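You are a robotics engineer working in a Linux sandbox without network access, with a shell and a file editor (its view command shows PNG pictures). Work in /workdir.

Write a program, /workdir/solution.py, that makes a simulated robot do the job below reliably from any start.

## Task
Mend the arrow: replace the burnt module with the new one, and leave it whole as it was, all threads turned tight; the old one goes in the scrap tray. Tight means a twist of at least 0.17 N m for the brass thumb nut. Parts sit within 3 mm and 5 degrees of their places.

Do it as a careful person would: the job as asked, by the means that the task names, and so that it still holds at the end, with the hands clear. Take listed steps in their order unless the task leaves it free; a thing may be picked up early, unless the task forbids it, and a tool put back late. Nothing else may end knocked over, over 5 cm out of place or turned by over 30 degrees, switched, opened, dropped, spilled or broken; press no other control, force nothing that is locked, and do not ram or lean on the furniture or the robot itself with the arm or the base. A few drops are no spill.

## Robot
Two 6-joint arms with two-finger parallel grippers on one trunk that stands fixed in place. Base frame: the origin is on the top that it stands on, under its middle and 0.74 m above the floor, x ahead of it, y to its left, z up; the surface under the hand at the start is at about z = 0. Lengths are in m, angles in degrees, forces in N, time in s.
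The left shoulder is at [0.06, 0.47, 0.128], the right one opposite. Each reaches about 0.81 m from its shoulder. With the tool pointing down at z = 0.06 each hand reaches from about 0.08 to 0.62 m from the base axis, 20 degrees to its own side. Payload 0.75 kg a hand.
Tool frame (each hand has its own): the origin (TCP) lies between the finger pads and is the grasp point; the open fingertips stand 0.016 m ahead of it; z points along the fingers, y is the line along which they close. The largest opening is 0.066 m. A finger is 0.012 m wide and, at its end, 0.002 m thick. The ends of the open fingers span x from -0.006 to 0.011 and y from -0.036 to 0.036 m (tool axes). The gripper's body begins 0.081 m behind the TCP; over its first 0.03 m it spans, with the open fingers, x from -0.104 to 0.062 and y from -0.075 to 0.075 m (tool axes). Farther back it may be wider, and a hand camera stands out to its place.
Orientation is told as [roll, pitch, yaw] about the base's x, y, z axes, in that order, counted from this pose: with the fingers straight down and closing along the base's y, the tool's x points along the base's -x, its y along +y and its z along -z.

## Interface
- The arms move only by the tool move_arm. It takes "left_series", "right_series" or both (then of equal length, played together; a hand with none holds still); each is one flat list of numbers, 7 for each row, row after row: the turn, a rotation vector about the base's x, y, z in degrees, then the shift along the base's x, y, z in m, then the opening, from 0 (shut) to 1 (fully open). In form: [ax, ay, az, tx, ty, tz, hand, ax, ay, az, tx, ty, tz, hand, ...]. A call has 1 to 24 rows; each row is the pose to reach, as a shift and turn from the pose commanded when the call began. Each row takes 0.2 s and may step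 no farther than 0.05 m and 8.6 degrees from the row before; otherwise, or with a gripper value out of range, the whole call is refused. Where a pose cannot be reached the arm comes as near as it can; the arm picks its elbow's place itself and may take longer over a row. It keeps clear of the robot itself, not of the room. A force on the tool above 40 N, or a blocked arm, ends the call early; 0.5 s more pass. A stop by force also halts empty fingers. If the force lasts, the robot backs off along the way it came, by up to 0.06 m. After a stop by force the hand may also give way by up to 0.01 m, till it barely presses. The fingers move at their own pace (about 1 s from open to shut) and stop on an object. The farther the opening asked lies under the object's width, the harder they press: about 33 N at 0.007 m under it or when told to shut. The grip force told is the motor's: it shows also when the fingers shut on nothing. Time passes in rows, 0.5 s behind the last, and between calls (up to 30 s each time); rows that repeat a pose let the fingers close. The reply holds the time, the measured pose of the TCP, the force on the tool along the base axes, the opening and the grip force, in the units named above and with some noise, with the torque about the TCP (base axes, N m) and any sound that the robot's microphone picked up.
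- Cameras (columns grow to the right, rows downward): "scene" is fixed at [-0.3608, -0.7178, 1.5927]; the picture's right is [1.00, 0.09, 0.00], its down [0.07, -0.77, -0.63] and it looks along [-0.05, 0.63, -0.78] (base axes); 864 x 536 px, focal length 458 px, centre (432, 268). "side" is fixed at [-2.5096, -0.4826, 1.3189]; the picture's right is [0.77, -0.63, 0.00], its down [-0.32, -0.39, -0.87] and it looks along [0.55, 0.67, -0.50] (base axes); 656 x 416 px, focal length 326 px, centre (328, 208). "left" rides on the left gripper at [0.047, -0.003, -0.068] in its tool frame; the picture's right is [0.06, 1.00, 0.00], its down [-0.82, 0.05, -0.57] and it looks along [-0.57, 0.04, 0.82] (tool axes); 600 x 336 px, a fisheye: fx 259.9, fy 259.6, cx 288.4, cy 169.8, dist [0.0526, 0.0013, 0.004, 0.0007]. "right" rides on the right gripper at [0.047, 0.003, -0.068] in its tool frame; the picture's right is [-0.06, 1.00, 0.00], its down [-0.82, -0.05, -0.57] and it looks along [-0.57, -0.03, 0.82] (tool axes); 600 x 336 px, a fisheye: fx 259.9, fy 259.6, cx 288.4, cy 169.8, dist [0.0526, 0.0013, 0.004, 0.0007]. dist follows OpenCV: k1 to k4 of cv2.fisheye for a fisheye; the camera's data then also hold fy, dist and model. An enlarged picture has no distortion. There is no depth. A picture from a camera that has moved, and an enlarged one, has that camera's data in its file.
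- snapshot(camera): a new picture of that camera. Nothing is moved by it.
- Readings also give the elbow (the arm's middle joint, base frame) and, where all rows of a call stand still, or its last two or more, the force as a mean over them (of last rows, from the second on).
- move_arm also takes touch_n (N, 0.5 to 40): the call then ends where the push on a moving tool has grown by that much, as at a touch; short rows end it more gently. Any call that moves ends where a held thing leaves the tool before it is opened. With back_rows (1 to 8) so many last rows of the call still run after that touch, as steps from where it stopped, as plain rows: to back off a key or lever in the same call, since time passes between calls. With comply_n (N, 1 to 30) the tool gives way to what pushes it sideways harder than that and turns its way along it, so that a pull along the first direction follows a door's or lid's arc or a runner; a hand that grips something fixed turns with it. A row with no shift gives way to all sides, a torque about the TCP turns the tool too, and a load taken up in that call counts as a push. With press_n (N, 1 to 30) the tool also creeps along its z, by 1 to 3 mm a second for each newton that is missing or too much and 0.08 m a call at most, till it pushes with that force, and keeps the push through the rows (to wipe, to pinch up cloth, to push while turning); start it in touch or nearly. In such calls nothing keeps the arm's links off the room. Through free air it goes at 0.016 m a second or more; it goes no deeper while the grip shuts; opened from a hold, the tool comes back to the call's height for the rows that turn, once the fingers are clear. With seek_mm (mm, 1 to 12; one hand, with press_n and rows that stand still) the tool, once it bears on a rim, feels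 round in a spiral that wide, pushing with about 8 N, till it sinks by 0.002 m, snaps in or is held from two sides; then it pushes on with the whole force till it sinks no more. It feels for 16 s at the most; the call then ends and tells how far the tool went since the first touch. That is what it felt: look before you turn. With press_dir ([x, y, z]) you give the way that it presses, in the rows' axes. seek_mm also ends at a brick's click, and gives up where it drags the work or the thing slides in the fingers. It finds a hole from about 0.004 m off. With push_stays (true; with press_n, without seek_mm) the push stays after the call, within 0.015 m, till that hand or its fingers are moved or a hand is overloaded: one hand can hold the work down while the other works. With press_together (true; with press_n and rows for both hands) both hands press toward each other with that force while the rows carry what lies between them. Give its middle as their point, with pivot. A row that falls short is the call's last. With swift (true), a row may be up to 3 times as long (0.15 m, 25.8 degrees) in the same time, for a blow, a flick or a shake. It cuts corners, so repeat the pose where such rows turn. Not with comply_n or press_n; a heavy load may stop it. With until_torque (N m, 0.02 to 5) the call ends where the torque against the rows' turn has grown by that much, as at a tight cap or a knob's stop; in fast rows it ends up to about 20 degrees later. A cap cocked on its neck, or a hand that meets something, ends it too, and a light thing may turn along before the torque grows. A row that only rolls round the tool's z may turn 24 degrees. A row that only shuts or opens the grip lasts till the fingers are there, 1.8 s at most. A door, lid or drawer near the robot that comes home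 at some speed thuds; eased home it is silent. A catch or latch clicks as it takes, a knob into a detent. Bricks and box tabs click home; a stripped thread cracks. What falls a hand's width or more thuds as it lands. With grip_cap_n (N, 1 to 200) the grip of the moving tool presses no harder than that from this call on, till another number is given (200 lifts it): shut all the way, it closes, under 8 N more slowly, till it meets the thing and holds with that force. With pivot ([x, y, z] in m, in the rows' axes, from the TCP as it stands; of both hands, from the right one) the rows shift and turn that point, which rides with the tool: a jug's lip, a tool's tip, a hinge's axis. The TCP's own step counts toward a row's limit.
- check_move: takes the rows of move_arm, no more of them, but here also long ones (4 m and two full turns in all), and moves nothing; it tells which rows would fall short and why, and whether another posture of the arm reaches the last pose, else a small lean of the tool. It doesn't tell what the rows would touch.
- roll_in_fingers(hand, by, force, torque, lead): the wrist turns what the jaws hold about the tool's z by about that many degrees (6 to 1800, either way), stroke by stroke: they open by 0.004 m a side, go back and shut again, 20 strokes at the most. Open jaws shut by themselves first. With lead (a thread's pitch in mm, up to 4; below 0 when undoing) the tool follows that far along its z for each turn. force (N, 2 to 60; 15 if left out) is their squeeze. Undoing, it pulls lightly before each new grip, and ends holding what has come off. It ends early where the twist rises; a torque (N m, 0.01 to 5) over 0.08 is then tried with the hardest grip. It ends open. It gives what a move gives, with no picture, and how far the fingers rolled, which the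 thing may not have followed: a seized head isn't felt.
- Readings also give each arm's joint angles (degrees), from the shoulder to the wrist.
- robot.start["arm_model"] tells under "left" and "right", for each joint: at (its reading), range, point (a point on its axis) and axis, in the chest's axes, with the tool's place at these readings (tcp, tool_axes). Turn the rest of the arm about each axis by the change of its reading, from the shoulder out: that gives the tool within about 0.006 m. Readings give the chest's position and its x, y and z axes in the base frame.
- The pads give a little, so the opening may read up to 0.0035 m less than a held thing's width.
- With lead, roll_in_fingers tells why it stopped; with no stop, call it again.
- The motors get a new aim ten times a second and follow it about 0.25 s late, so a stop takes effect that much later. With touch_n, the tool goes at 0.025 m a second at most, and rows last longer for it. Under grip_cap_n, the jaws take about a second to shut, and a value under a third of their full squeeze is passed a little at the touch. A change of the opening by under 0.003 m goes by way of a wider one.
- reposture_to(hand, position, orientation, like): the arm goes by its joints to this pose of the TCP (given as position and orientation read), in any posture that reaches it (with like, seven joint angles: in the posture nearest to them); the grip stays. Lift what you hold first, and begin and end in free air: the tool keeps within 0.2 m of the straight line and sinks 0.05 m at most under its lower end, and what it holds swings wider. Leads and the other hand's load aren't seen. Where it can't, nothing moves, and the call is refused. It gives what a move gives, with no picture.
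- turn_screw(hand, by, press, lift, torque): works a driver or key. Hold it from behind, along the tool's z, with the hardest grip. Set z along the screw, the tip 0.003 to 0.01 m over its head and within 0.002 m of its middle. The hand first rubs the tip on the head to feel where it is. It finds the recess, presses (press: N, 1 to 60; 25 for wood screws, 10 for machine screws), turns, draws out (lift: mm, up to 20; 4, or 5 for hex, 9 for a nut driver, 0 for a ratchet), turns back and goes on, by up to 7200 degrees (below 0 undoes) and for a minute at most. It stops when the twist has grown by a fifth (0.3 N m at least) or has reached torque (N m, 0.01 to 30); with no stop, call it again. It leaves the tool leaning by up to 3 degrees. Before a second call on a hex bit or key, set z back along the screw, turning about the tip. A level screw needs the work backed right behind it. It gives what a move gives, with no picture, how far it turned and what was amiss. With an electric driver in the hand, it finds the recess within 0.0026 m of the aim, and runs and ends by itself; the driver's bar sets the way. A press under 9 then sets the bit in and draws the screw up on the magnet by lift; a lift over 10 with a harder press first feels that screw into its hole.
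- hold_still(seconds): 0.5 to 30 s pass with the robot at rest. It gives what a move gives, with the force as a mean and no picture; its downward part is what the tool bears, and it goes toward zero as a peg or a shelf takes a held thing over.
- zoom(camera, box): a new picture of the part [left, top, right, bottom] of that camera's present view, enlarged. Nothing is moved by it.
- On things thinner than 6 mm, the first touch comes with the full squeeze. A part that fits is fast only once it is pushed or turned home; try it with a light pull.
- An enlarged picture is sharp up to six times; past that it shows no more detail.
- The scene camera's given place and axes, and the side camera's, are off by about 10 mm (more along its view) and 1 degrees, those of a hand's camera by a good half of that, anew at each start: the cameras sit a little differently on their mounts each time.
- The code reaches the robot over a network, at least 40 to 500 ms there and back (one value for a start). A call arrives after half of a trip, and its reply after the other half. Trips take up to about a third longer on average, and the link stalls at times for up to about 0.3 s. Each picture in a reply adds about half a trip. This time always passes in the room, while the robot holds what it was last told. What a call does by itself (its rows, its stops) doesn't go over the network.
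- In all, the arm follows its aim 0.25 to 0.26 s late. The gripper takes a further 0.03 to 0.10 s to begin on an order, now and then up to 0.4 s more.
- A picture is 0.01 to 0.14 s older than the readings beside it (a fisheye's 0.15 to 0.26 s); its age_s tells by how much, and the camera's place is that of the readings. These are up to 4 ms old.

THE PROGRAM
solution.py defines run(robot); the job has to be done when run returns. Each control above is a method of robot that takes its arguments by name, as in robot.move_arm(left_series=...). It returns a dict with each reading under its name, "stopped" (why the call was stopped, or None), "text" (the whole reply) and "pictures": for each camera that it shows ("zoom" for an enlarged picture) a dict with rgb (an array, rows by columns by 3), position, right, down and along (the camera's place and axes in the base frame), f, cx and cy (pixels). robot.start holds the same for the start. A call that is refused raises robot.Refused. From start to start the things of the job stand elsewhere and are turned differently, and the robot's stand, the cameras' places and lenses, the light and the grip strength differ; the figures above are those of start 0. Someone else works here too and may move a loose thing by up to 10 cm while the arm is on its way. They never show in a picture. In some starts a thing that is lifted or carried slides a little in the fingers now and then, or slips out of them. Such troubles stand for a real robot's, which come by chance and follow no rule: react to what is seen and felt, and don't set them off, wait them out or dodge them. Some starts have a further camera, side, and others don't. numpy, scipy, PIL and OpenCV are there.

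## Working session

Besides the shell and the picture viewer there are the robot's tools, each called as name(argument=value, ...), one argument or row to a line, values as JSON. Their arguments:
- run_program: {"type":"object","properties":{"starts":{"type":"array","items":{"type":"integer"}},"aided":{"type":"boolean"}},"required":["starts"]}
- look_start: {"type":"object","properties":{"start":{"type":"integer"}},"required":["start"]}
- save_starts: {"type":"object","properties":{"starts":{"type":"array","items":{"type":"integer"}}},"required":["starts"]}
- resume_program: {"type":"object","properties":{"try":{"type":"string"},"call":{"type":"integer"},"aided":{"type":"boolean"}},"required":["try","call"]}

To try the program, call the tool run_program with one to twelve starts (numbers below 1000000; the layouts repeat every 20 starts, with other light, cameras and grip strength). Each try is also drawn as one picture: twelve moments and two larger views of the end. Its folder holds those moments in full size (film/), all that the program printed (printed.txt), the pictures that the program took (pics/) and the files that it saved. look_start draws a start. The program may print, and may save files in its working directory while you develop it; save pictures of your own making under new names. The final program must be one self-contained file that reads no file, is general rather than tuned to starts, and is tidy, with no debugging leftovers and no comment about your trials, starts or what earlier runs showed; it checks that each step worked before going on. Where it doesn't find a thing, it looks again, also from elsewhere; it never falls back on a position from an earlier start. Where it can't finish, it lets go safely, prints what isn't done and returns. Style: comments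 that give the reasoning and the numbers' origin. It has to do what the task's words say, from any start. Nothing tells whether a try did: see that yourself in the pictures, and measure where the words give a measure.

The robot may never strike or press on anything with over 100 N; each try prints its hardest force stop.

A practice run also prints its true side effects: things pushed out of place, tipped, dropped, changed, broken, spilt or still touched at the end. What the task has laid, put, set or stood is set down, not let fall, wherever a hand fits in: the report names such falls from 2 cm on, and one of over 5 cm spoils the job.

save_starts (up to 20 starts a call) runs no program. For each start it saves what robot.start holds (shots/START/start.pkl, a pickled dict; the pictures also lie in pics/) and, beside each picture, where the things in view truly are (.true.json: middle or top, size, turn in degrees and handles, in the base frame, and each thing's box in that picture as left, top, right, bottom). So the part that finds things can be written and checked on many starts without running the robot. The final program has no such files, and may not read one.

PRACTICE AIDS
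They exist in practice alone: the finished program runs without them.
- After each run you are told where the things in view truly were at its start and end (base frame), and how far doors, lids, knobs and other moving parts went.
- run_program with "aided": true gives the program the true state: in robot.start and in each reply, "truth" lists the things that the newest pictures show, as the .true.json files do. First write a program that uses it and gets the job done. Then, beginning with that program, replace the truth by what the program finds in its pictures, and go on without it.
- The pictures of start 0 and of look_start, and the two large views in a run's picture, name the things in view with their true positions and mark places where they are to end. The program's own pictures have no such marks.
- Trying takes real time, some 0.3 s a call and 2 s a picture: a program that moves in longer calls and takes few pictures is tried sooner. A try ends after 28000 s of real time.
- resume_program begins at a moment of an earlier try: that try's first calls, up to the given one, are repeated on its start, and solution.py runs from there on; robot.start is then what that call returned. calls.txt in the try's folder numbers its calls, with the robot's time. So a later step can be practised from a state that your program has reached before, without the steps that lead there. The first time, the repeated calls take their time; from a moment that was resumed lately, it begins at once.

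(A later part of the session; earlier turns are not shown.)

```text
[388]   roll -10 -> (155.4,84.1,60.5,y52.1,t0.5) J6 125.6 lead -0.65 F [ 0.2 -2.5 11.6] T [ 0.1  -0.07  0.39] op 0.0235 
[389]   roll -10 -> (154.7,83.4,60.5,y42.3,t0.6) J6 115.7 lead -0.82 F [ 0.4 -0.8  7.9] T [-0.06 -0.02  0.49] op 0.0238 
[389] TWIST 0.35 <6s>
[393]   fit#157 sign 0.90/210 (180.9,158.9,0.6,y-90.3,t0.2) d=[ 0.19  0.38  0.59  0.21  0.13 -0.06] s=0.4 
[393]   fit#158 thumb nut 0.86/70 (155.4,84.2,40.2,y-90.3,t0.1) d=[-0.22  0.29 -0.22 -0.25 -0.16 -0.01] s=0.9 
[393]   off_seat thumb nut [-0.29 -0.22 -0.22  0.16 -0.25 -0.01] 
[393] CHECKPOINT 6 fit_nut [('arrow sig', [0.182, 0.16, 0.024], -91.0, 0), ('grey hood', [0.182, 0.085, 0.026], -91.0, 0), ('new modul', [0.196, 0.085, 0.022], -91.0, 0), ('brass thu', [0.156, 0.085, 0.047], -146.0, 0), ('burnt mod', [0.302, -0.101, 0.014], -130.0, 0), ('marked cl', [0.32, -0.48, 0.005], -90.0, 0), ('scrap tra', [0.302, -0.1, 0.012], 24.0, 0), ('gel glue ', [0.435, -0.675, 0.061], -90.0, 0)]
[393] ===== clear_hands
[394] travel left (260.0,446.6,220.0,y0.0,t0.0) miss [ 1.08  1.86  1.96 -0.07  0.1   0.36] q [  7. -29. 119.  -3.  91.   4.] sag [ 0.61 -0.2  -0.48  0.03 -1.1   0.39] 
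[394] CHECKPOINT 7 clear_hands [('arrow sig', [0.182, 0.16, 0.024], -91.0, 0), ('grey hood', [0.182, 0.085, 0.026], -91.0, 0), ('new modul', [0.196, 0.085, 0.022], -91.0, 0), ('brass thu', [0.156, 0.085, 0.047], -146.0, 0), ('burnt mod', [0.302, -0.101, 0.014], -130.0, 0), ('marked cl', [0.32, -0.48, 0.005], -90.0, 0), ('gel glue ', [0.435, -0.675, 0.061], -90.0, 0), ('scrap tra', [0.302, -0.1, 0.012], 24.0, 0)]
The arrow is mended.

start 205: the program ran to its end; ended at 913 s after 466 calls; force stops 0; side effects: none; picture: runs/040_start205/film.png
truly, at the start (base frame, m): arrow sign board middle [0.232, 0.179, 0.024], turned -107.0 degrees; grey hood middle [0.21, 0.107, 0.026], turned -107.0 degrees; new module middle [0.264, 0.005, 0.01], turned -93.0 degrees; brass thumb nut middle [0.186, 0.114, 0.047], turned -107.0 degrees; scrap tray top [0.301, -0.12, 0.004], turned 154.0 degrees; scrap tray middle [0.301, -0.12, 0.012], turned 154.0 degrees; arrow sign leaflet middle [0.558, 0.016, 0.133], turned -92.0 degrees; yellow neon reel middle [0.545, 0.405, 0.018], turned -138.0 degrees; blue neon vee middle [0.295, -0.315, 0.008], turned -86.0 degrees; orange neon curl middle [0.392, -0.34, 0.008], turned -98.0 degrees; long blue neon stroke middle [0.195, -0.315, 0.008], turned -93.0 degrees
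truly, at the end (base frame, m): arrow sign board middle [0.222, 0.188, 0.024], turned -111.0 degrees; grey hood middle [0.196, 0.117, 0.026], turned -111.0 degrees; new module middle [0.209, 0.112, 0.022], turned -110.0 degrees; brass thumb nut middle [0.172, 0.126, 0.047], turned -154.0 degrees; burnt module middle [0.3, -0.122, 0.014], turned -169.0 degrees; scrap tray top [0.301, -0.12, 0.004], turned 154.0 degrees; marked clear plate middle [0.27, -0.53, 0.005], turned -90.0 degrees; blue neon vee middle [0.295, -0.315, 0.008], turned -86.0 degrees; long blue neon stroke middle [0.195, -0.315, 0.008], turned -93.0 degrees; orange neon curl middle [0.392, -0.34, 0.008], turned -98.0 degrees; orange neon arc middle [0.225, 0.714, 0.008], turned -180.0 degrees; gel glue bottle middle [0.385, -0.725, 0.061], turned -90.0 degrees; cocktail sign leaflet middle [0.569, -0.53, 0.133], turned -90.0 degrees; yellow neon reel middle [0.545, 0.405, 0.018], turned -138.0 degrees; scrap tray middle [0.301, -0.12, 0.012], turned 154.0 degrees; white neon leg middle [0.273, 0.83, 0.008], turned -93.0 degrees
.0238 
[446]   roll -10 -> (171.8,123.3,62.2,y-68.5,t2.1) J6 5.4 lead -1.01 F [-1.6  0.9  2.4] T [ 0.09 -0.11  0.22] op 0.0238 
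[447]   roll -10 -> (171.7,123.3,62.1,y-78.2,t2.2) J6 -4.3 lead -1.35 F [-2.3  3.4  1.9] T [-0.06 -0.2   0.34] op 0.0238 
[448]   press left 5 -> (171.7,123.2,62.2,y-78.4,t2.3) F [0.  0.7 6.6] other [0.5 0.7 1.1] 
[449]   roll -10 -> (171.6,123.7,62.1,y-87.0,t2.8) J6 -13.0 lead -1.25 F [-0.6 -1.6  7.8] T [-0.11 -0.06  0.46] op 0.0242 
[454]   fit#155 sign 0.89/237 (221.2,185.9,0.8,y-110.6,t0.4) d=[-0.38  2.3   0.82  0.01  0.36 -1.17] s=0.1 
[454]   fit#156 thumb nut 0.91/72 (171.5,124.6,41.3,y-110.6,t0.3) d=[-0.17  0.01 -0.45  0.03 -0.09 -0.  ] s=0.4 
[454]   off_seat thumb nut [ 0.05 -0.16 -0.45  0.07  0.06 -0.  ] 
[458]   settle [-0.29  0.28  1.43 -0.21 -0.06 -0.23] 
[459] GRIP thumb nut left 0.0238 (171.5,124.9,63.9,y71.4,t0.4) 
[459]   nut height 0.19 board (221.2,185.9,0.8,y-110.6,t0.4) 
[460]   press left 5 -> (171.3,125.0,64.0,y71.4,t0.4) F [-0.3 -0.5 10.8] other [ 0.1 -0.1  0.2] 
[461]   roll -10 -> (171.5,125.0,63.5,y62.5,t0.4) J6 136.0 lead -0.99 F [-0.6 -1.1 11.6] T [0.11 0.01 0.43] op 0.0238 
[461] TWIST 0.33 <5s>
[465]   fit#157 sign 0.94/328 (221.4,186.2,0.4,y-110.5,t0.2) d=[0.15 0.26 0.42 0.15 0.11 0.16] s=0.2 
[465]   fit#158 thumb nut 0.91/74 (171.4,124.9,40.7,y-110.5,t0.6) d=[-0.44  0.32  0.37  0.2   0.44 -0.05] s=0.8 
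[465]   off_seat thumb nut [-0.15 -0.52  0.37 -0.48  0.03 -0.05] 
[465] CHECKPOINT 6 fit_nut [('arrow sig', [0.222, 0.188, 0.024], -111.0, 0), ('grey hood', [0.196, 0.117, 0.026], -111.0, 0), ('new modul', [0.209, 0.112, 0.022], -110.0, 0), ('brass thu', [0.172, 0.126, 0.047], -154.0, 0), ('burnt mod', [0.3, -0.122, 0.014], -169.0, 0), ('marked cl', [0.27, -0.53, 0.005], -90.0, 0), ('scrap tra', [0.301, -0.12, 0.012], 154.0, 0), ('gel glue ', [0.385, -0.725, 0.061], -90.0, 0)]
[465] ===== clear_hands
[466] travel left (260.0,446.6,220.0,y0.0,t0.0) miss [-0.43  1.36  0.38  0.15  0.24  0.54] q [  7. -29. 119.  -4.  91.   9.] sag [ 0.06 -0.46 -0.08 -0.09 -1.17 -0.03] 
[466] CHECKPOINT 7 clear_hands [('arrow sig', [0.222, 0.188, 0.024], -111.0, 0), ('grey hood', [0.196, 0.117, 0.026], -111.0, 0), ('new modul', [0.209, 0.112, 0.022], -110.0, 0), ('brass thu', [0.172, 0.126, 0.047], -154.0, 0), ('burnt mod', [0.3, -0.122, 0.014], -169.0, 0), ('marked cl', [0.27, -0.53, 0.005], -90.0, 0), ('gel glue ', [0.385, -0.725, 0.061], -90.0, 0), ('scrap tra', [0.301, -0.12, 0.012], 154.0, 0)]
The arrow is mended.

start 207: the program ran to its end; ended at 817 s after 439 calls; force stops 0; side effects: none; picture: runs/040_start207/film.png
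truly, at the start (base frame, m): arrow sign board middle [0.219, 0.109, 0.024], turned -87.0 degrees; grey hood middle [0.224, 0.034, 0.026], turned -87.0 degrees; new module middle [0.241, -0.153, 0.01], turned -173.0 degrees; brass thumb nut middle [0.199, 0.033, 0.047], turned -87.0 degrees; scrap tray top [0.399, 0.165, 0.004], turned 128.0 degrees; scrap tray middle [0.399, 0.165, 0.012], turned 128.0 degrees; long blue neon stroke middle [0.245, -0.315, 0.008], turned -93.0 degrees; blue neon vee middle [0.344, -0.315, 0.008], turned -86.0 degrees; arrow sign leaflet middle [0.611, 0.031, 0.133], turned -93.0 degrees; yellow neon reel middle [0.595, 0.405, 0.018], turned -138.0 degrees; orange neon curl middle [0.441, -0.34, 0.008], turned -98.0 degrees
truly, at the end (base frame, m): arrow sign board middle [0.216, 0.11, 0.024], turned -89.0 degrees; grey hood middle [0.218, 0.035, 0.026], turned -89.0 degrees; new module middle [0.233, 0.036, 0.022], turned -88.0 degrees; brass thumb nut middle [0.193, 0.035, 0.047], turned 49.0 degrees; burnt module middle [0.402, 0.164, 0.014], turned 134.0 degrees; scrap tray top [0.399, 0.165, 0.004], turned 128.0 degrees; marked clear plate middle [0.32, -0.53, 0.005], turned -90.0 degrees; long blue neon stroke middle [0.245, -0.315, 0.008], turned -93.0 degrees; blue neon vee middle [0.344, -0.315, 0.008], turned -86.0 degrees; orange neon curl middle [0.441, -0.34, 0.008], turned -98.0 degrees; orange neon arc middle [0.275, 0.714, 0.008], turned 180.0 degrees; gel glue bottle middle [0.435, -0.725, 0.061], turned -90.0 degrees; scrap tray middle [0.399, 0.165, 0.012], turned 128.0 degrees; cocktail sign leaflet middle [0.619, -0.53, 0.133], turned -90.0 degrees; yellow neon reel middle [0.595, 0.405, 0.018], turned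 -138.0 degrees; white neon leg middle [0.323, 0.83, 0.008], turned -93.0 degrees
19  0.11] op 0.0238 
[421]   roll -10 -> (190.5,32.7,60.7,y-69.3,t0.8) J6 3.1 lead 0.24 F [-3.4  2.4  1.4] T [-0.06 -0.15  0.2 ] op 0.0238 
[422]   roll -10 -> (190.5,33.4,61.1,y-79.2,t1.1) J6 -7.0 lead 0.28 F [-1.  -2.4  4.4] T [ 0.19 -0.03  0.23] op 0.0234 
[423]   press left 5 -> (190.5,33.4,61.0,y-79.4,t1.2) F [-0.4  1.7  7.5] other [-0.4 -0.1  0.5] 
[424]   roll -10 -> (190.5,33.8,60.8,y-88.4,t1.3) J6 -16.4 lead -0.58 F [ 0.5 -4.3  9.1] T [0.01 0.02 0.43] op 0.0236 
[429]   fit#160 sign 0.81/196 (213.6,108.5,-0.4,y-88.4,t0.0) d=[-0.38  0.91 -0.43 -0.05 -0.   -0.5 ] s=0.2 
[429]   fit#161 thumb nut 0.79/65 (190.3,33.2,40.3,y-88.4,t0.2) d=[-0.46  0.26 -0.44 -0.11 -0.07 -0.  ] s=0.4 
[429]   off_seat thumb nut [-0.27 -0.46 -0.44  0.06 -0.11 -0.  ] 
[431]   settle [-0.44  0.03 -1.04  0.06  0.39 -0.07] 
[432] GRIP thumb nut left 0.0238 (190.5,33.1,60.2,y72.4,t0.3) 
[432]   nut height 0.62 board (213.6,108.5,-0.4,y-88.4,t0.0) 
[433]   press left 5 -> (190.3,33.1,60.2,y72.4,t0.3) F [ 0.9 -1.1  9.9] other [-1.  -0.1 -0.2] 
[434]   roll -10 -> (190.3,33.4,59.6,y63.2,t0.3) J6 135.4 lead -0.73 F [-0.2 -2.3 10. ] T [ 0.06 -0.04  0.39] op 0.0234 
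[434] TWIST 0.31 <6s>
[438]   fit#162 sign 0.90/242 (213.9,108.5,0.0,y-88.4,t0.1) d=[ 0.27 -0.06  0.02  0.06  0.14  0.  ] s=0.2 
[438]   fit#163 thumb nut 0.74/61 (190.6,33.2,40.2,y-88.4,t0.4) d=[-0.52  0.45  0.23  0.22 -0.38  0.01] s=0.8 
[438]   off_seat thumb nut [-0.46 -0.51  0.22  0.38  0.21  0.01] 
[438] CHECKPOINT 6 fit_nut [('arrow sig', [0.216, 0.11, 0.024], -89.0, 0), ('grey hood', [0.218, 0.035, 0.026], -89.0, 0), ('new modul', [0.233, 0.036, 0.022], -88.0, 0), ('brass thu', [0.193, 0.035, 0.047], 49.0, 0), ('burnt mod', [0.402, 0.164, 0.014], 134.0, 0), ('marked cl', [0.32, -0.53, 0.005], -90.0, 0), ('scrap tra', [0.399, 0.165, 0.012], 128.0, 0), ('gel glue ', [0.435, -0.725, 0.061], -90.0, 0)]
[438] ===== clear_hands
[439] travel left (260.0,446.4,220.0,y0.0,t0.0) miss [ 1.1   1.18  5.2  -0.3  -0.88 -0.18] q [  7. -30. 118.  -2.  90.   5.] sag [ 0.57 -0.25  0.03 -0.12 -1.12  0.77] 
[439] CHECKPOINT 7 clear_hands [('arrow sig', [0.216, 0.11, 0.024], -89.0, 0), ('grey hood', [0.218, 0.035, 0.026], -89.0, 0), ('new modul', [0.233, 0.036, 0.022], -88.0, 0), ('brass thu', [0.193, 0.035, 0.047], 49.0, 0), ('burnt mod', [0.402, 0.164, 0.014], 134.0, 0), ('marked cl', [0.32, -0.53, 0.005], -90.0, 0), ('gel glue ', [0.435, -0.725, 0.061], -90.0, 0), ('scrap tra', [0.399, 0.165, 0.012], 128.0, 0)]
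The arrow is mended.

start 208: the program ran to its end; ended at 819 s after 464 calls; force stops 0; side effects: none; picture: runs/040_start208/film.png
truly, at the start (base frame, m): arrow sign board middle [0.216, 0.065, 0.024], turned -38.0 degrees; grey hood middle [0.274, 0.018, 0.026], turned -38.0 degrees; new module middle [0.411, 0.089, 0.01], turned 62.0 degrees; brass thumb nut middle [0.259, -0.001, 0.047], turned -38.0 degrees; scrap tray top [0.308, -0.151, 0.004], turned -79.0 degrees; scrap tray middle [0.308, -0.151, 0.012], turned -79.0 degrees; arrow sign leaflet middle [0.579, 0.008, 0.133], turned -83.0 degrees; long blue neon stroke middle [0.245, -0.315, 0.008], turned -93.0 degrees; blue neon vee middle [0.344, -0.315, 0.008], turned -86.0 degrees; yellow neon reel middle [0.595, 0.405, 0.018], turned -138.0 degrees; orange neon curl middle [0.441, -0.34, 0.008], turned -98.0 degrees
truly, at the end (base frame, m): arrow sign board middle [0.21, 0.068, 0.024], turned -41.0 degrees; grey hood middle [0.267, 0.019, 0.026], turned -41.0 degrees; brass thumb nut middle [0.251, 0.0, 0.047], turned 25.0 degrees; burnt module middle [0.308, -0.152, 0.014], turned 61.0 degrees; scrap tray top [0.308, -0.151, 0.004], turned -79.0 degrees; marked clear plate middle [0.32, -0.53, 0.005], turned -90.0 degrees; long blue neon stroke middle [0.245, -0.315, 0.008], turned -93.0 degrees; blue neon vee middle [0.344, -0.315, 0.008], turned -86.0 degrees; orange neon curl middle [0.441, -0.34, 0.008], turned -98.0 degrees; orange neon arc middle [0.275, 0.714, 0.008], turned 180.0 degrees; gel glue bottle middle [0.435, -0.725, 0.061], turned -90.0 degrees; scrap tray middle [0.308, -0.151, 0.012], turned -79.0 degrees; cocktail sign leaflet middle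 [0.619, -0.53, 0.133], turned -90.0 degrees; yellow neon reel middle [0.595, 0.405, 0.018], turned -138.0 degrees; white neon leg middle [0.323, 0.83, 0.008], turned -93.0 degrees
234 
[445]   roll -10 -> (249.7,-0.5,60.5,y-52.3,t0.9) J6 15.6 lead -0.68 F [ 1.  -3.   2.8] T [ 0.2  -0.17  0.11] op 0.0234 
[446]   roll -10 -> (249.6,-0.6,60.4,y-62.3,t0.9) J6 5.6 lead -0.69 F [ 1.9 -9.   3.4] T [ 0.29 -0.13  0.21] op 0.0234 
[447]   roll -10 -> (249.6,-0.7,60.4,y-72.1,t0.9) J6 -4.3 lead -0.81 F [ 0.4 -2.   1. ] T [ 0.19 -0.18  0.28] op 0.0234 
[448]   press left 5 -> (249.6,-0.6,60.4,y-72.2,t0.9) F [-1.3  2.3  7.2] other [-0.4  0.2 -0.2] 
[449]   roll -10 -> (249.6,-0.6,60.3,y-81.1,t0.9) J6 -13.3 lead -0.96 F [ 0.3 -2.9  8.2] T [ 0.09 -0.06  0.51] op 0.0234 
[454]   fit#162 sign 0.85/186 (208.1,67.5,0.8,y-40.2,t0.2) d=[-0.22  0.36  0.81  0.15  0.01 -0.09] s=0.2 
[454]   fit#163 thumb nut 0.90/73 (249.5,-0.1,40.3,y-40.2,t0.2) d=[ 0.19  0.01 -0.37  0.07  0.01  0.  ] s=0.3 
[454]   off_seat thumb nut [ 0.14  0.13 -0.37  0.04  0.05  0.  ] 
[456]   settle [ 0.   -0.51  1.32  0.06 -0.02  0.06] 
[457] GRIP thumb nut left 0.0237 (249.4,0.5,63.0,y76.8,t0.6) 
[457]   nut height -0.31 board (208.1,67.5,0.8,y-40.2,t0.2) 
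[458]   press left 5 -> (249.5,0.5,62.8,y76.8,t0.5) F [ 2.4 -5.5 11.3] other [ 0.8  0.3 -0.3] 
[459]   roll -10 -> (249.9,1.2,62.4,y68.0,t0.7) J6 135.7 lead -1.02 F [ 0.2 -2.8  8.5] T [ 0.07 -0.04  0.45] op 0.0237 
[459] TWIST 0.36 <6s>
[463]   fit#164 sign 0.93/238 (207.7,67.8,0.7,y-40.2,t0.1) d=[-0.48  0.34  0.71  0.12 -0.06 -0.06] s=0.2 
[463]   fit#165 thumb nut 0.83/67 (248.9,0.1,40.1,y-40.3,t0.3) d=[ 0.12 -0.08 -0.54  0.07  0.23 -0.02] s=0.6 
[463]   off_seat thumb nut [ 0.14  0.02 -0.54 -0.09  0.22 -0.02] 
[463] CHECKPOINT 6 fit_nut [('arrow sig', [0.21, 0.068, 0.024], -41.0, 0), ('grey hood', [0.267, 0.019, 0.026], -41.0, 0), ('new modul', [0.277, 0.03, 0.022], -41.0, 0), ('brass thu', [0.251, 0.0, 0.047], 25.0, 0), ('burnt mod', [0.308, -0.152, 0.014], 61.0, 0), ('scrap tra', [0.308, -0.151, 0.012], -79.0, 0), ('marked cl', [0.32, -0.53, 0.005], -90.0, 0)]
[463] ===== clear_hands
[464] travel left (260.0,446.6,220.0,y0.0,t0.0) miss [-0.89 -1.26  8.07 -0.37 -1.43  0.18] q [  8. -31. 119.  -2.  89.   7.] sag [-0.23 -0.08  0.64 -0.14 -1.67 -0.22] 
[464] CHECKPOINT 7 clear_hands [('arrow sig', [0.21, 0.068, 0.024], -41.0, 0), ('grey hood', [0.267, 0.019, 0.026], -41.0, 0), ('new modul', [0.277, 0.03, 0.022], -41.0, 0), ('brass thu', [0.251, 0.0, 0.047], 25.0, 0), ('burnt mod', [0.308, -0.152, 0.014], 61.0, 0), ('marked cl', [0.32, -0.53, 0.005], -90.0, 0), ('scrap tra', [0.308, -0.151, 0.012], -79.0, 0)]
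The arrow is mended.

start 210: the program ran to its end; ended at 1235 s after 677 calls; force stops 0; side effects: none; picture: runs/040_start210/film.png
truly, at the start (base frame, m): arrow sign board middle [0.176, 0.138, 0.024], turned -68.0 degrees; grey hood middle [0.204, 0.068, 0.026], turned -68.0 degrees; new module middle [0.152, -0.118, 0.01], turned -10.0 degrees; brass thumb nut middle [0.181, 0.059, 0.047], turned -68.0 degrees; scrap tray top [0.295, -0.137, 0.004], turned 99.0 degrees; scrap tray middle [0.295, -0.137, 0.012], turned 99.0 degrees; arrow sign leaflet middle [0.554, 0.008, 0.133], turned -93.0 degrees; blue neon vee middle [0.295, -0.315, 0.008], turned -86.0 degrees; orange neon curl middle [0.392, -0.34, 0.008], turned -98.0 degrees; long blue neon stroke middle [0.195, -0.315, 0.008], turned -93.0 degrees; yellow neon reel middle [0.545, 0.405, 0.018], turned -138.0 degrees
truly, at the end (base frame, m): arrow sign board middle [0.153, 0.141, 0.024], turned -69.0 degrees; grey hood middle [0.18, 0.071, 0.026], turned -69.0 degrees; brass thumb nut middle [0.156, 0.062, 0.047], turned -92.0 degrees; burnt module middle [0.296, -0.139, 0.014], turned 52.0 degrees; scrap tray top [0.295, -0.137, 0.004], turned 99.0 degrees; marked clear plate middle [0.27, -0.53, 0.005], turned -90.0 degrees; blue neon vee middle [0.295, -0.315, 0.008], turned -86.0 degrees; long blue neon stroke middle [0.195, -0.315, 0.008], turned -93.0 degrees; orange neon curl middle [0.392, -0.34, 0.008], turned -98.0 degrees; cocktail sign leaflet middle [0.569, -0.53, 0.133], turned -90.0 degrees; orange neon arc middle [0.225, 0.714, 0.008], turned -180.0 degrees; yellow neon reel middle [0.545, 0.405, 0.018], turned -138.0 degrees; scrap tray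 middle [0.295, -0.137, 0.012], turned 99.0 degrees; white neon leg middle [0.273, 0.83, 0.008], turned -93.0 degrees; orange neon reel middle [0.575, 0.69, 0.018], turned -138.0 degrees
7]   roll -10 -> (152.8,61.0,64.2,y-97.3,t1.0) J6 -17.3 lead -0.36 F [-1.2  2.   1.1] T [-0.14 -0.1   0.29] op 0.0234 
[658]   press left 5 -> (152.2,60.6,63.4,y-97.5,t1.1) F [-0.8  1.1  7.7] other [0.  0.2 0. ] 
[659]   roll -10 -> (152.2,60.7,63.1,y-106.3,t1.5) J6 -26.8 lead -0.58 F [ 0.3 -1.2  9.3] T [ 0.03 -0.15  0.44] op 0.0236 
[664]   fit#191 sign 0.96/207 (147.9,139.5,0.7,y-68.6,t0.2) d=[-2.19  0.98  0.73 -0.07  0.19 -1.07] s=0.2 
[664]   fit#192 thumb nut 0.91/73 (152.0,60.9,41.0,y-68.6,t0.2) d=[-0.06  0.29 -0.49 -0.03  0.01  0.  ] s=0.4 
[664]   off_seat thumb nut [-0.29  0.05 -0.49 -0.02 -0.03  0.  ] 
[667]   settle [ 0.09  0.14 -0.6  -0.21 -0.14  0.02] 
[668] GRIP thumb nut left 0.024 (151.7,61.8,61.5,y63.9,t0.2) 
[668]   nut height 0.22 board (147.9,139.5,0.7,y-68.6,t0.2) 
[669]   press left 5 -> (151.5,61.8,61.5,y63.9,t0.2) F [0.5 2.5 8.1] other [-0.3  1.3  0. ] 
[670]   roll -10 -> (151.9,62.0,60.7,y54.3,t0.2) J6 135.0 lead -0.36 F [-0.3  1.8  9.4] T [-0.05 -0.01  0.25] op 0.0238 
[671]   roll -10 -> (152.4,62.1,60.2,y44.9,t0.3) J6 125.6 lead -0.94 F [-1.5  4.7  8.1] T [-0.23 -0.12  0.37] op 0.0236 
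[672]   roll -10 -> (152.6,61.8,59.8,y34.8,t0.4) J6 115.4 lead -0.72 F [-0.6 -2.2  8.9] T [ 0.12 -0.09  0.44] op 0.0238 
[672] TWIST 0.30 <4s>
[676]   fit#193 sign 0.97/263 (148.1,140.1,0.7,y-68.9,t0.0) d=[ 0.19  0.56  0.72  0.03 -0.   -0.25] s=0.2 
[676]   fit#194 thumb nut 0.86/69 (151.9,61.4,40.3,y-68.8,t0.5) d=[ 0.11  0.34 -0.39 -0.48  0.21  0.04] s=0.9 
[676]   off_seat thumb nut [-0.27  0.23 -0.39 -0.37 -0.37  0.04] 
[676] CHECKPOINT 6 fit_nut [('arrow sig', [0.153, 0.141, 0.024], -69.0, 0), ('grey hood', [0.18, 0.071, 0.026], -69.0, 0), ('new modul', [0.194, 0.076, 0.022], -69.0, 0), ('brass thu', [0.156, 0.062, 0.047], -92.0, 0), ('burnt mod', [0.296, -0.139, 0.014], 52.0, 0), ('marked cl', [0.27, -0.53, 0.005], -90.0, 0), ('scrap tra', [0.295, -0.137, 0.012], 99.0, 0)]
[676] ===== clear_hands
[677] travel left (260.0,446.6,220.0,y0.0,t0.0) miss [ 2.88  0.1   3.46 -0.4  -0.1  -0.32] q [  7. -29. 118.  -1.  89.  10.] sag [ 0.54 -0.12  0.29 -0.26 -1.47  1.02] 
[677] CHECKPOINT 7 clear_hands [('arrow sig', [0.153, 0.141, 0.024], -69.0, 0), ('grey hood', [0.18, 0.071, 0.026], -69.0, 0), ('new modul', [0.194, 0.076, 0.022], -69.0, 0), ('brass thu', [0.156, 0.062, 0.047], -92.0, 0), ('burnt mod', [0.296, -0.139, 0.014], 52.0, 0), ('marked cl', [0.27, -0.53, 0.005], -90.0, 0), ('scrap tra', [0.295, -0.137, 0.012], 99.0, 0)]
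The arrow is mended.

start 211: the program ran to its end; ended at 913 s after 451 calls; force stops 0; side effects: none; picture: runs/040_start211/film.png
truly, at the start (base frame, m): arrow sign board middle [0.313, 0.121, 0.024], turned -88.0 degrees; grey hood middle [0.315, 0.047, 0.026], turned -88.0 degrees; new module middle [0.39, -0.088, 0.01], turned -34.0 degrees; brass thumb nut middle [0.29, 0.046, 0.047], turned -88.0 degrees; scrap tray top [0.221, -0.164, 0.004], turned 69.0 degrees; scrap tray middle [0.221, -0.164, 0.012], turned 69.0 degrees; arrow sign leaflet middle [0.547, 0.015, 0.133], turned -87.0 degrees; blue neon vee middle [0.294, -0.315, 0.008], turned -86.0 degrees; orange neon curl middle [0.391, -0.34, 0.008], turned -98.0 degrees; long blue neon stroke middle [0.195, -0.315, 0.008], turned -93.0 degrees; yellow neon reel middle [0.545, 0.405, 0.018], turned -138.0 degrees; marked clear plate middle [0.27, -0.53, 0.005], turned -90.0 degrees
truly, at the end (base frame, m): arrow sign board middle [0.308, 0.121, 0.024], turned -91.0 degrees; grey hood middle [0.307, 0.046, 0.026], turned -91.0 degrees; new module middle [0.322, 0.045, 0.022], turned -91.0 degrees; brass thumb nut middle [0.282, 0.046, 0.047], turned 165.0 degrees; burnt module middle [0.226, -0.166, 0.014], turned 32.0 degrees; scrap tray top [0.221, -0.164, 0.004], turned 69.0 degrees; marked clear plate middle [0.27, -0.53, 0.005], turned -90.0 degrees; blue neon vee middle [0.294, -0.315, 0.008], turned -86.0 degrees; long blue neon stroke middle [0.195, -0.315, 0.008], turned -93.0 degrees; orange neon curl middle [0.391, -0.34, 0.008], turned -98.0 degrees; cocktail sign leaflet middle [0.569, -0.53, 0.133], turned -90.0 degrees; gel glue bottle middle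 [0.385, -0.725, 0.061], turned -90.0 degrees; orange neon arc middle [0.225, 0.714, 0.008], turned 180.0 degrees; yellow neon reel middle [0.545, 0.405, 0.018], turned -138.0 degrees; scrap tray middle [0.221, -0.164, 0.012], turned 69.0 degrees
.2,y-65.0,t0.3) J6 -4.9 lead -0.53 F [ 0.  -1.1  1.6] T [-0.04 -0.22  0.28] op 0.0239 
[432]   press left 5 -> (278.7,44.1,60.1,y-65.1,t0.4) F [ 2.2 -3.7 12.1] other [-0.4 -0.2 -0.3] 
[433]   roll -10 -> (278.4,44.6,59.4,y-74.4,t0.6) J6 -14.5 lead -0.41 F [-3.3  5.1  8.2] T [-0.1  -0.22  0.18] op 0.0236 
[434]   roll -10 -> (278.3,44.7,59.0,y-84.1,t0.6) J6 -24.2 lead -0.69 F [-2.1  2.8  8.5] T [-0.04 -0.31  0.42] op 0.0236 
[439]   fit#144 sign 0.89/245 (304.6,119.3,0.3,y-91.2,t0.0) d=[ 0.03  0.18  0.32  0.01 -0.04 -0.27] s=0.1 
[439]   fit#145 thumb nut 0.86/70 (278.3,44.8,40.2,y-91.2,t0.0) d=[ 0.26  0.02 -0.25 -0.    0.02  0.  ] s=0.4 
[439]   off_seat thumb nut [-0.02  0.26 -0.25 -0.02 -0.    0.  ] 
[441]   settle [ 0.19  0.08 -0.93  0.1   0.54  0.18] 
[442] GRIP thumb nut left 0.0239 (278.4,44.5,61.5,y84.3,t0.5) 
[442]   nut height -0.11 board (304.6,119.3,0.3,y-91.2,t0.0) 
[443]   press left 5 -> (278.5,44.6,61.4,y84.3,t0.4) F [ 2.  -4.5 10.9] other [ 0.1 -0.1  0.2] 
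[444]   roll -10 -> (278.5,44.5,60.9,y74.8,t0.7) J6 134.5 lead -0.34 F [0.3 0.  8.8] T [ 0.06 -0.04  0.22] op 0.0239 
[445]   roll -10 -> (278.5,44.7,60.4,y65.1,t0.7) J6 124.8 lead -0.66 F [-1.   1.8  6.7] T [-0.01 -0.14  0.38] op 0.0236 
[446]   roll -10 -> (278.3,44.4,60.2,y55.2,t0.8) J6 114.9 lead -0.71 F [-0.1 -2.5  8.4] T [ 0.12 -0.1   0.5 ] op 0.0236 
[446] TWIST 0.36 <7s>
[450]   fit#146 sign 0.93/251 (304.6,119.3,0.3,y-91.2,t0.3) d=[ 0.01  0.01  0.31  0.25 -0.19  0.03] s=0.2 
[450]   fit#147 thumb nut 0.78/62 (278.3,44.7,39.7,y-91.1,t0.2) d=[ 0.31  0.02 -0.24 -0.07  0.31  0.07] s=0.7 
[450]   off_seat thumb nut [-0.02  0.3  -0.24 -0.31 -0.08  0.07] 
[450] CHECKPOINT 6 fit_nut [('arrow sig', [0.308, 0.121, 0.024], -91.0, 0), ('grey hood', [0.307, 0.046, 0.026], -91.0, 0), ('new modul', [0.322, 0.045, 0.022], -91.0, 0), ('brass thu', [0.282, 0.046, 0.047], 165.0, 0), ('scrap tra', [0.221, -0.164, 0.012], 69.0, 0), ('marked cl', [0.27, -0.53, 0.005], -90.0, 0)]
[450] ===== clear_hands
[451] travel left (260.0,446.5,220.0,y0.0,t0.0) miss [ 1.46  0.41  7.19 -0.66 -1.57 -0.14] q [  4. -31. 120.   3.  91.   3.] sag [ 0.53 -0.01  0.38 -0.17 -1.18  0.61] 
[451] CHECKPOINT 7 clear_hands [('arrow sig', [0.308, 0.121, 0.024], -91.0, 0), ('grey hood', [0.307, 0.046, 0.026], -91.0, 0), ('new modul', [0.322, 0.045, 0.022], -91.0, 0), ('brass thu', [0.282, 0.046, 0.047], 165.0, 0), ('marked cl', [0.27, -0.53, 0.005], -90.0, 0), ('scrap tra', [0.221, -0.164, 0.012], 69.0, 0)]
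The arrow is mended.

start 212: the program ran to its end; ended at 465 s after 209 calls; force stops 0; side effects: none; picture: runs/040_start212/film.png
truly, at the start (base frame, m): arrow sign board middle [0.192, 0.084, 0.024], turned -54.0 degrees; grey hood middle [0.236, 0.023, 0.026], turned -54.0 degrees; new module middle [0.297, -0.16, 0.01], turned -135.0 degrees; brass thumb nut middle [0.216, 0.008, 0.047], turned -54.0 degrees; scrap tray top [0.395, -0.065, 0.004], turned -90.0 degrees; scrap tray middle [0.395, -0.065, 0.012], turned -90.0 degrees; blue neon vee middle [0.345, -0.265, 0.008], turned -86.0 degrees; arrow sign leaflet middle [0.573, 0.088, 0.133], turned -87.0 degrees; long blue neon stroke middle [0.245, -0.265, 0.008], turned -93.0 degrees; orange neon curl middle [0.442, -0.29, 0.008], turned -98.0 degrees; yellow neon reel middle [0.595, 0.455, 0.018], turned -138.0 degrees; marked clear plate middle [0.32, -0.48, 0.005], turned -90.0 degrees
truly, at the end (base frame, m): arrow sign board middle [0.19, 0.085, 0.024], turned -53.0 degrees; grey hood middle [0.234, 0.025, 0.026], turned -53.0 degrees; new module middle [0.297, -0.16, 0.01], turned -135.0 degrees; brass thumb nut middle [0.468, 0.026, 0.012], turned 167.0 degrees; scrap tray top [0.395, -0.065, 0.004], turned -90.0 degrees; marked clear plate middle [0.32, -0.48, 0.005], turned -90.0 degrees; long blue neon stroke middle [0.245, -0.265, 0.008], turned -93.0 degrees; blue neon vee middle [0.345, -0.265, 0.008], turned -86.0 degrees; gel glue bottle middle [0.435, -0.675, 0.061], turned -90.0 degrees; orange neon curl middle [0.442, -0.29, 0.008], turned -98.0 degrees; cocktail sign leaflet middle [0.619, -0.48, 0.133], turned -90.0 degrees; orange neon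 arc middle [0.275, 0.765, 0.008], turned -180.0 degrees; yellow neon reel middle [0.595, 0.455, 0.018], turned -138.0 degrees
the thumb nut cannot be gripped where it lies.
[205] RECOVER [('arrow sig', [0.19, 0.085, 0.024], -53.0, 0), ('grey hood', [0.234, 0.025, 0.026], -53.0, 0), ('new modul', [0.297, -0.16, 0.01], -135.0, 0), ('brass thu', [0.468, 0.026, 0.012], 167.0, 90), ('scrap tra', [0.395, -0.065, 0.012], -90.0, 0), ('marked cl', [0.32, -0.48, 0.005], -90.0, 0), ('gel glue ', [0.435, -0.675, 0.061], -90.0, 0)] 
[206] travel left (433.1,45.5,103.4,y-155.8,t20.0) miss [-1.33  0.49 -1.94  0.19  0.07 -0.51] q [  49.   31.   72.   -3.   56. -109.] sag [ 0.04 -1.26 -0.98  0.05  0.1   0.3 ] 
[207]   fit#78 thumb nut 0.85/67 (456.3,10.8,13.2,y56.2,t90.0) d=[ 0.11  0.27  0.95  0.03 -0.02  0.27] s=1.4 
[207] FOUND thumb nut (456.3,10.8,13.2,y56.2,t90.0) back 0.439 
[207] plan thumb nut 80 places -> None 
Traceback (most recent call last):
  File "solution.py", line 1900, in g
    try: f(job)
         ~^^^^^
  File "solution.py", line 1624, in undo_nut
    self.park(self.nut)
    ~~~~~~~~~^^^^^^^^^^
  File "solution.py", line 1470, in park
    self.bring(thing, places, lambda arm: self.put_down(arm, places()), self.arms)
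    ~~~~~~~~~~^^^^^^^^^^^^^^^^^^^^^^^^^^^^^^^^^^^^^^^^^^^^^^^^^^^^^^^^^^^^^^^^^^^^
  File "solution.py", line 1464, in bring
    return self.persist(action, 10)
           ~~~~~~~~~~~~^^^^^^^^^^^^
  File "solution.py", line 1116, in persist
    return action(attempt)
  File "solution.py", line 1462, in action
    return put(holder or self.take(thing, places, arms, leans))
                         ~~~~~~~~~^^^^^^^^^^^^^^^^^^^^^^^^^^^^
  File "solution.py", line 1452, in take
    raise Trouble(f'the {thing.name} cannot be gripped where it lies')
<run_path>.Trouble: the thumb nut cannot be gripped where it lies
[207] RECOVER [('arrow sig', [0.19, 0.085, 0.024], -53.0, 0), ('grey hood', [0.234, 0.025, 0.026], -53.0, 0), ('new modul', [0.297, -0.16, 0.01], -135.0, 0), ('brass thu', [0.468, 0.026, 0.012], 167.0, 90), ('scrap tra', [0.395, -0.065, 0.012], -90.0, 0), ('marked cl', [0.32, -0.48, 0.005], -90.0, 0), ('gel glue ', [0.435, -0.675, 0.061], -90.0, 0)] 
[209] travel left (260.0,446.6,220.0,y0.0,t0.0) miss [-0.15 -0.69  6.77 -0.21 -1.84  0.25] q [  7. -31. 119.  -3.  89.   7.] sag [-0.18  0.   -0.54  0.05  0.25 -0.16] 
Stopped: the thumb nut cannot be gripped where it lies. Not done: taking off the thumb nut; taking off the hood; putting the burnt module in the scrap tray; fitting the new module; putting the hood back; tightening the thumb nut; clearing the hands.

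start 213: the program ran to its end; ended at 895 s after 440 calls; force stops 0; side effects: none; picture: runs/040_start213/film.png
truly, at the start (base frame, m): arrow sign board middle [0.178, 0.097, 0.024], turned -83.0 degrees; grey hood middle [0.187, 0.022, 0.026], turned -83.0 degrees; new module middle [0.212, -0.09, 0.01], turned -100.0 degrees; brass thumb nut middle [0.162, 0.019, 0.047], turned -83.0 degrees; scrap tray top [0.369, -0.019, 0.004], turned -95.0 degrees; scrap tray middle [0.369, -0.019, 0.012], turned -95.0 degrees; arrow sign leaflet middle [0.543, 0.034, 0.133], turned -93.0 degrees; blue neon vee middle [0.294, -0.315, 0.008], turned -86.0 degrees; orange neon curl middle [0.391, -0.34, 0.008], turned -98.0 degrees; long blue neon stroke middle [0.195, -0.315, 0.008], turned -93.0 degrees; yellow neon reel middle [0.545, 0.405, 0.018], turned -138.0 degrees
truly, at the end (base frame, m): arrow sign board middle [0.173, 0.098, 0.024], turned -86.0 degrees; grey hood middle [0.178, 0.024, 0.026], turned -86.0 degrees; new module middle [0.193, 0.025, 0.022], turned -86.0 degrees; brass thumb nut middle [0.153, 0.022, 0.047], turned -164.0 degrees; burnt module middle [0.37, -0.018, 0.014], turned 75.0 degrees; scrap tray top [0.369, -0.019, 0.004], turned -95.0 degrees; marked clear plate middle [0.27, -0.53, 0.005], turned -90.0 degrees; blue neon vee middle [0.294, -0.315, 0.008], turned -86.0 degrees; long blue neon stroke middle [0.195, -0.315, 0.008], turned -93.0 degrees; orange neon curl middle [0.391, -0.34, 0.008], turned -98.0 degrees; orange neon arc middle [0.225, 0.714, 0.008], turned 180.0 degrees; gel glue bottle middle [0.385, -0.725, 0.061], turned -90.0 degrees; cocktail sign leaflet middle [0.569, -0.53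, 0.133], turned -90.0 degrees; yellow neon reel middle [0.545, 0.405, 0.018], turned -138.0 degrees; white neon leg middle [0.273, 0.83, 0.008], turned -93.0 degrees
5.1 lead -0.56 F [ 1.3 -6.   3.5] T [ 0.22 -0.05  0.15] op 0.024 
[419]   roll -10 -> (155.8,19.8,60.4,y-73.7,t0.6) J6 5.3 lead -0.71 F [ 0.  -6.1  3.4] T [ 0.16 -0.08  0.19] op 0.024 
[420]   roll -10 -> (155.8,19.8,60.3,y-83.6,t0.7) J6 -4.6 lead -0.83 F [-0.1 -4.3  2.9] T [ 0.18 -0.04  0.27] op 0.024 
[421]   press left 5 -> (155.8,19.8,60.3,y-83.7,t0.8) F [-0.9  5.4 10.8] other [ 0.6 -0.1 -0.8] 
[422]   roll -10 -> (155.8,19.8,60.3,y-92.6,t0.8) J6 -13.5 lead -1.09 F [-1.5  4.6  9. ] T [-0.06 -0.01  0.44] op 0.024 
[427]   fit#159 sign 0.87/213 (175.4,97.1,-0.7,y-86.2,t0.3) d=[-0.23  0.04 -0.75 -0.27 -0.1  -0.02] s=0.2 
[427]   fit#160 thumb nut 0.89/71 (155.7,20.6,39.4,y-86.2,t0.2) d=[ 0.37 -0.21 -0.54  0.08  0.04  0.  ] s=0.4 
[427]   off_seat thumb nut [ 0.23  0.35 -0.54 -0.03  0.09  0.  ] 
[432]   settle [ 0.04 -0.5   1.14  0.11  0.04 -0.06] 
[433] GRIP thumb nut left 0.0236 (155.6,21.0,61.6,y66.0,t0.1) 
[433]   nut height -0.16 board (175.4,97.1,-0.7,y-86.2,t0.3) 
[434]   press left 5 -> (155.4,21.1,61.8,y66.1,t0.1) F [ 0.1 -0.4  9.2] other [ 0.4  0.3 -0.2] 
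[435]   roll -10 -> (155.4,20.8,61.7,y57.6,t0.4) J6 135.8 lead -1.32 F [-0.4 -3.6  9.2] T [0.03 0.12 0.55] op 0.0236 
[435] TWIST 0.42 <7s>
[439]   fit#161 sign 0.94/257 (175.2,97.5,-0.7,y-86.3,t0.2) d=[-0.23  0.37 -0.68 -0.19 -0.02 -0.1 ] s=0.2 
[439]   fit#162 thumb nut 0.76/61 (155.3,20.9,39.1,y-86.3,t0.4) d=[ 0.24 -0.26 -0.47  0.34  0.41  0.  ] s=0.9 
[439]   off_seat thumb nut [ 0.27  0.22 -0.47 -0.39  0.37  0.01] 
[439] CHECKPOINT 6 fit_nut [('arrow sig', [0.173, 0.098, 0.024], -86.0, 0), ('grey hood', [0.178, 0.024, 0.026], -86.0, 0), ('new modul', [0.193, 0.025, 0.022], -86.0, 0), ('brass thu', [0.153, 0.022, 0.047], -164.0, 0), ('burnt mod', [0.37, -0.018, 0.014], 75.0, 0), ('scrap tra', [0.369, -0.019, 0.012], -95.0, 0), ('marked cl', [0.27, -0.53, 0.005], -90.0, 0), ('gel glue ', [0.385, -0.725, 0.061], -90.0, 0)]
[439] ===== clear_hands
[440] travel left (260.0,446.5,220.0,y0.0,t0.0) miss [ 1.66  1.09  4.02  0.21 -0.71  0.45] q [  6. -30. 119.   0.  92.   8.] sag [ 0.06 -0.5  -0.23  0.22 -1.25 -0.14] 
[440] CHECKPOINT 7 clear_hands [('arrow sig', [0.173, 0.098, 0.024], -86.0, 0), ('grey hood', [0.178, 0.024, 0.026], -86.0, 0), ('new modul', [0.193, 0.025, 0.022], -86.0, 0), ('brass thu', [0.153, 0.022, 0.047], -164.0, 0), ('burnt mod', [0.37, -0.018, 0.014], 75.0, 0), ('marked cl', [0.27, -0.53, 0.005], -90.0, 0), ('gel glue ', [0.385, -0.725, 0.061], -90.0, 0)]
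The arrow is mended.

start 214: the program ran to its end; ended at 913 s after 422 calls; force stops 0; side effects: none; picture: runs/040_start214/film.png
truly, at the start (base frame, m): arrow sign board middle [0.333, 0.153, 0.024], turned -86.0 degrees; grey hood middle [0.338, 0.078, 0.026], turned -86.0 degrees; new module middle [0.23, -0.021, 0.01], turned -80.0 degrees; brass thumb nut middle [0.313, 0.076, 0.047], turned -86.0 degrees; scrap tray top [0.301, -0.122, 0.004], turned 118.0 degrees; scrap tray middle [0.301, -0.122, 0.012], turned 118.0 degrees; arrow sign leaflet middle [0.538, 0.044, 0.133], turned -86.0 degrees; blue neon vee middle [0.294, -0.315, 0.008], turned -86.0 degrees; long blue neon stroke middle [0.195, -0.315, 0.008], turned -93.0 degrees; orange neon curl middle [0.391, -0.34, 0.008], turned -98.0 degrees; yellow neon reel middle [0.545, 0.405, 0.018], turned -138.0 degrees
truly, at the end (base frame, m): arrow sign board middle [0.323, 0.16, 0.024], turned -91.0 degrees; grey hood middle [0.322, 0.085, 0.026], turned -91.0 degrees; new module middle [0.337, 0.085, 0.022], turned -91.0 degrees; brass thumb nut middle [0.297, 0.086, 0.047], turned 148.0 degrees; burnt module middle [0.299, -0.125, 0.014], turned -9.0 degrees; scrap tray top [0.301, -0.122, 0.004], turned 118.0 degrees; marked clear plate middle [0.27, -0.53, 0.005], turned -90.0 degrees; blue neon vee middle [0.294, -0.315, 0.008], turned -86.0 degrees; long blue neon stroke middle [0.195, -0.315, 0.008], turned -93.0 degrees; orange neon curl middle [0.391, -0.34, 0.008], turned -98.0 degrees; gel glue bottle middle [0.385, -0.725, 0.061], turned -90.0 degrees; cocktail sign leaflet middle [0.569, -0.53, 0.133], turned -90.0 degrees; orange neon arc middle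 [0.225, 0.714, 0.008], turned 180.0 degrees; yellow neon reel middle [0.545, 0.405, 0.018], turned -138.0 degrees; scrap tray middle [0.301, -0.122, 0.012], turned 118.0 degrees; white neon leg middle [0.273, 0.83, 0.008], turned -93.0 degrees
op 0.0235 
[404]   press left 5 -> (297.1,87.9,63.2,y-61.4,t0.4) F [-0.4  0.9  7.7] other [-0.2 -0.2 -1.1] 
[405]   roll -10 -> (297.0,87.9,63.0,y-70.2,t0.4) J6 -14.0 lead -0.99 F [ 0.8 -1.8  9.1] T [ 0.17 -0.05  0.35] op 0.0235 
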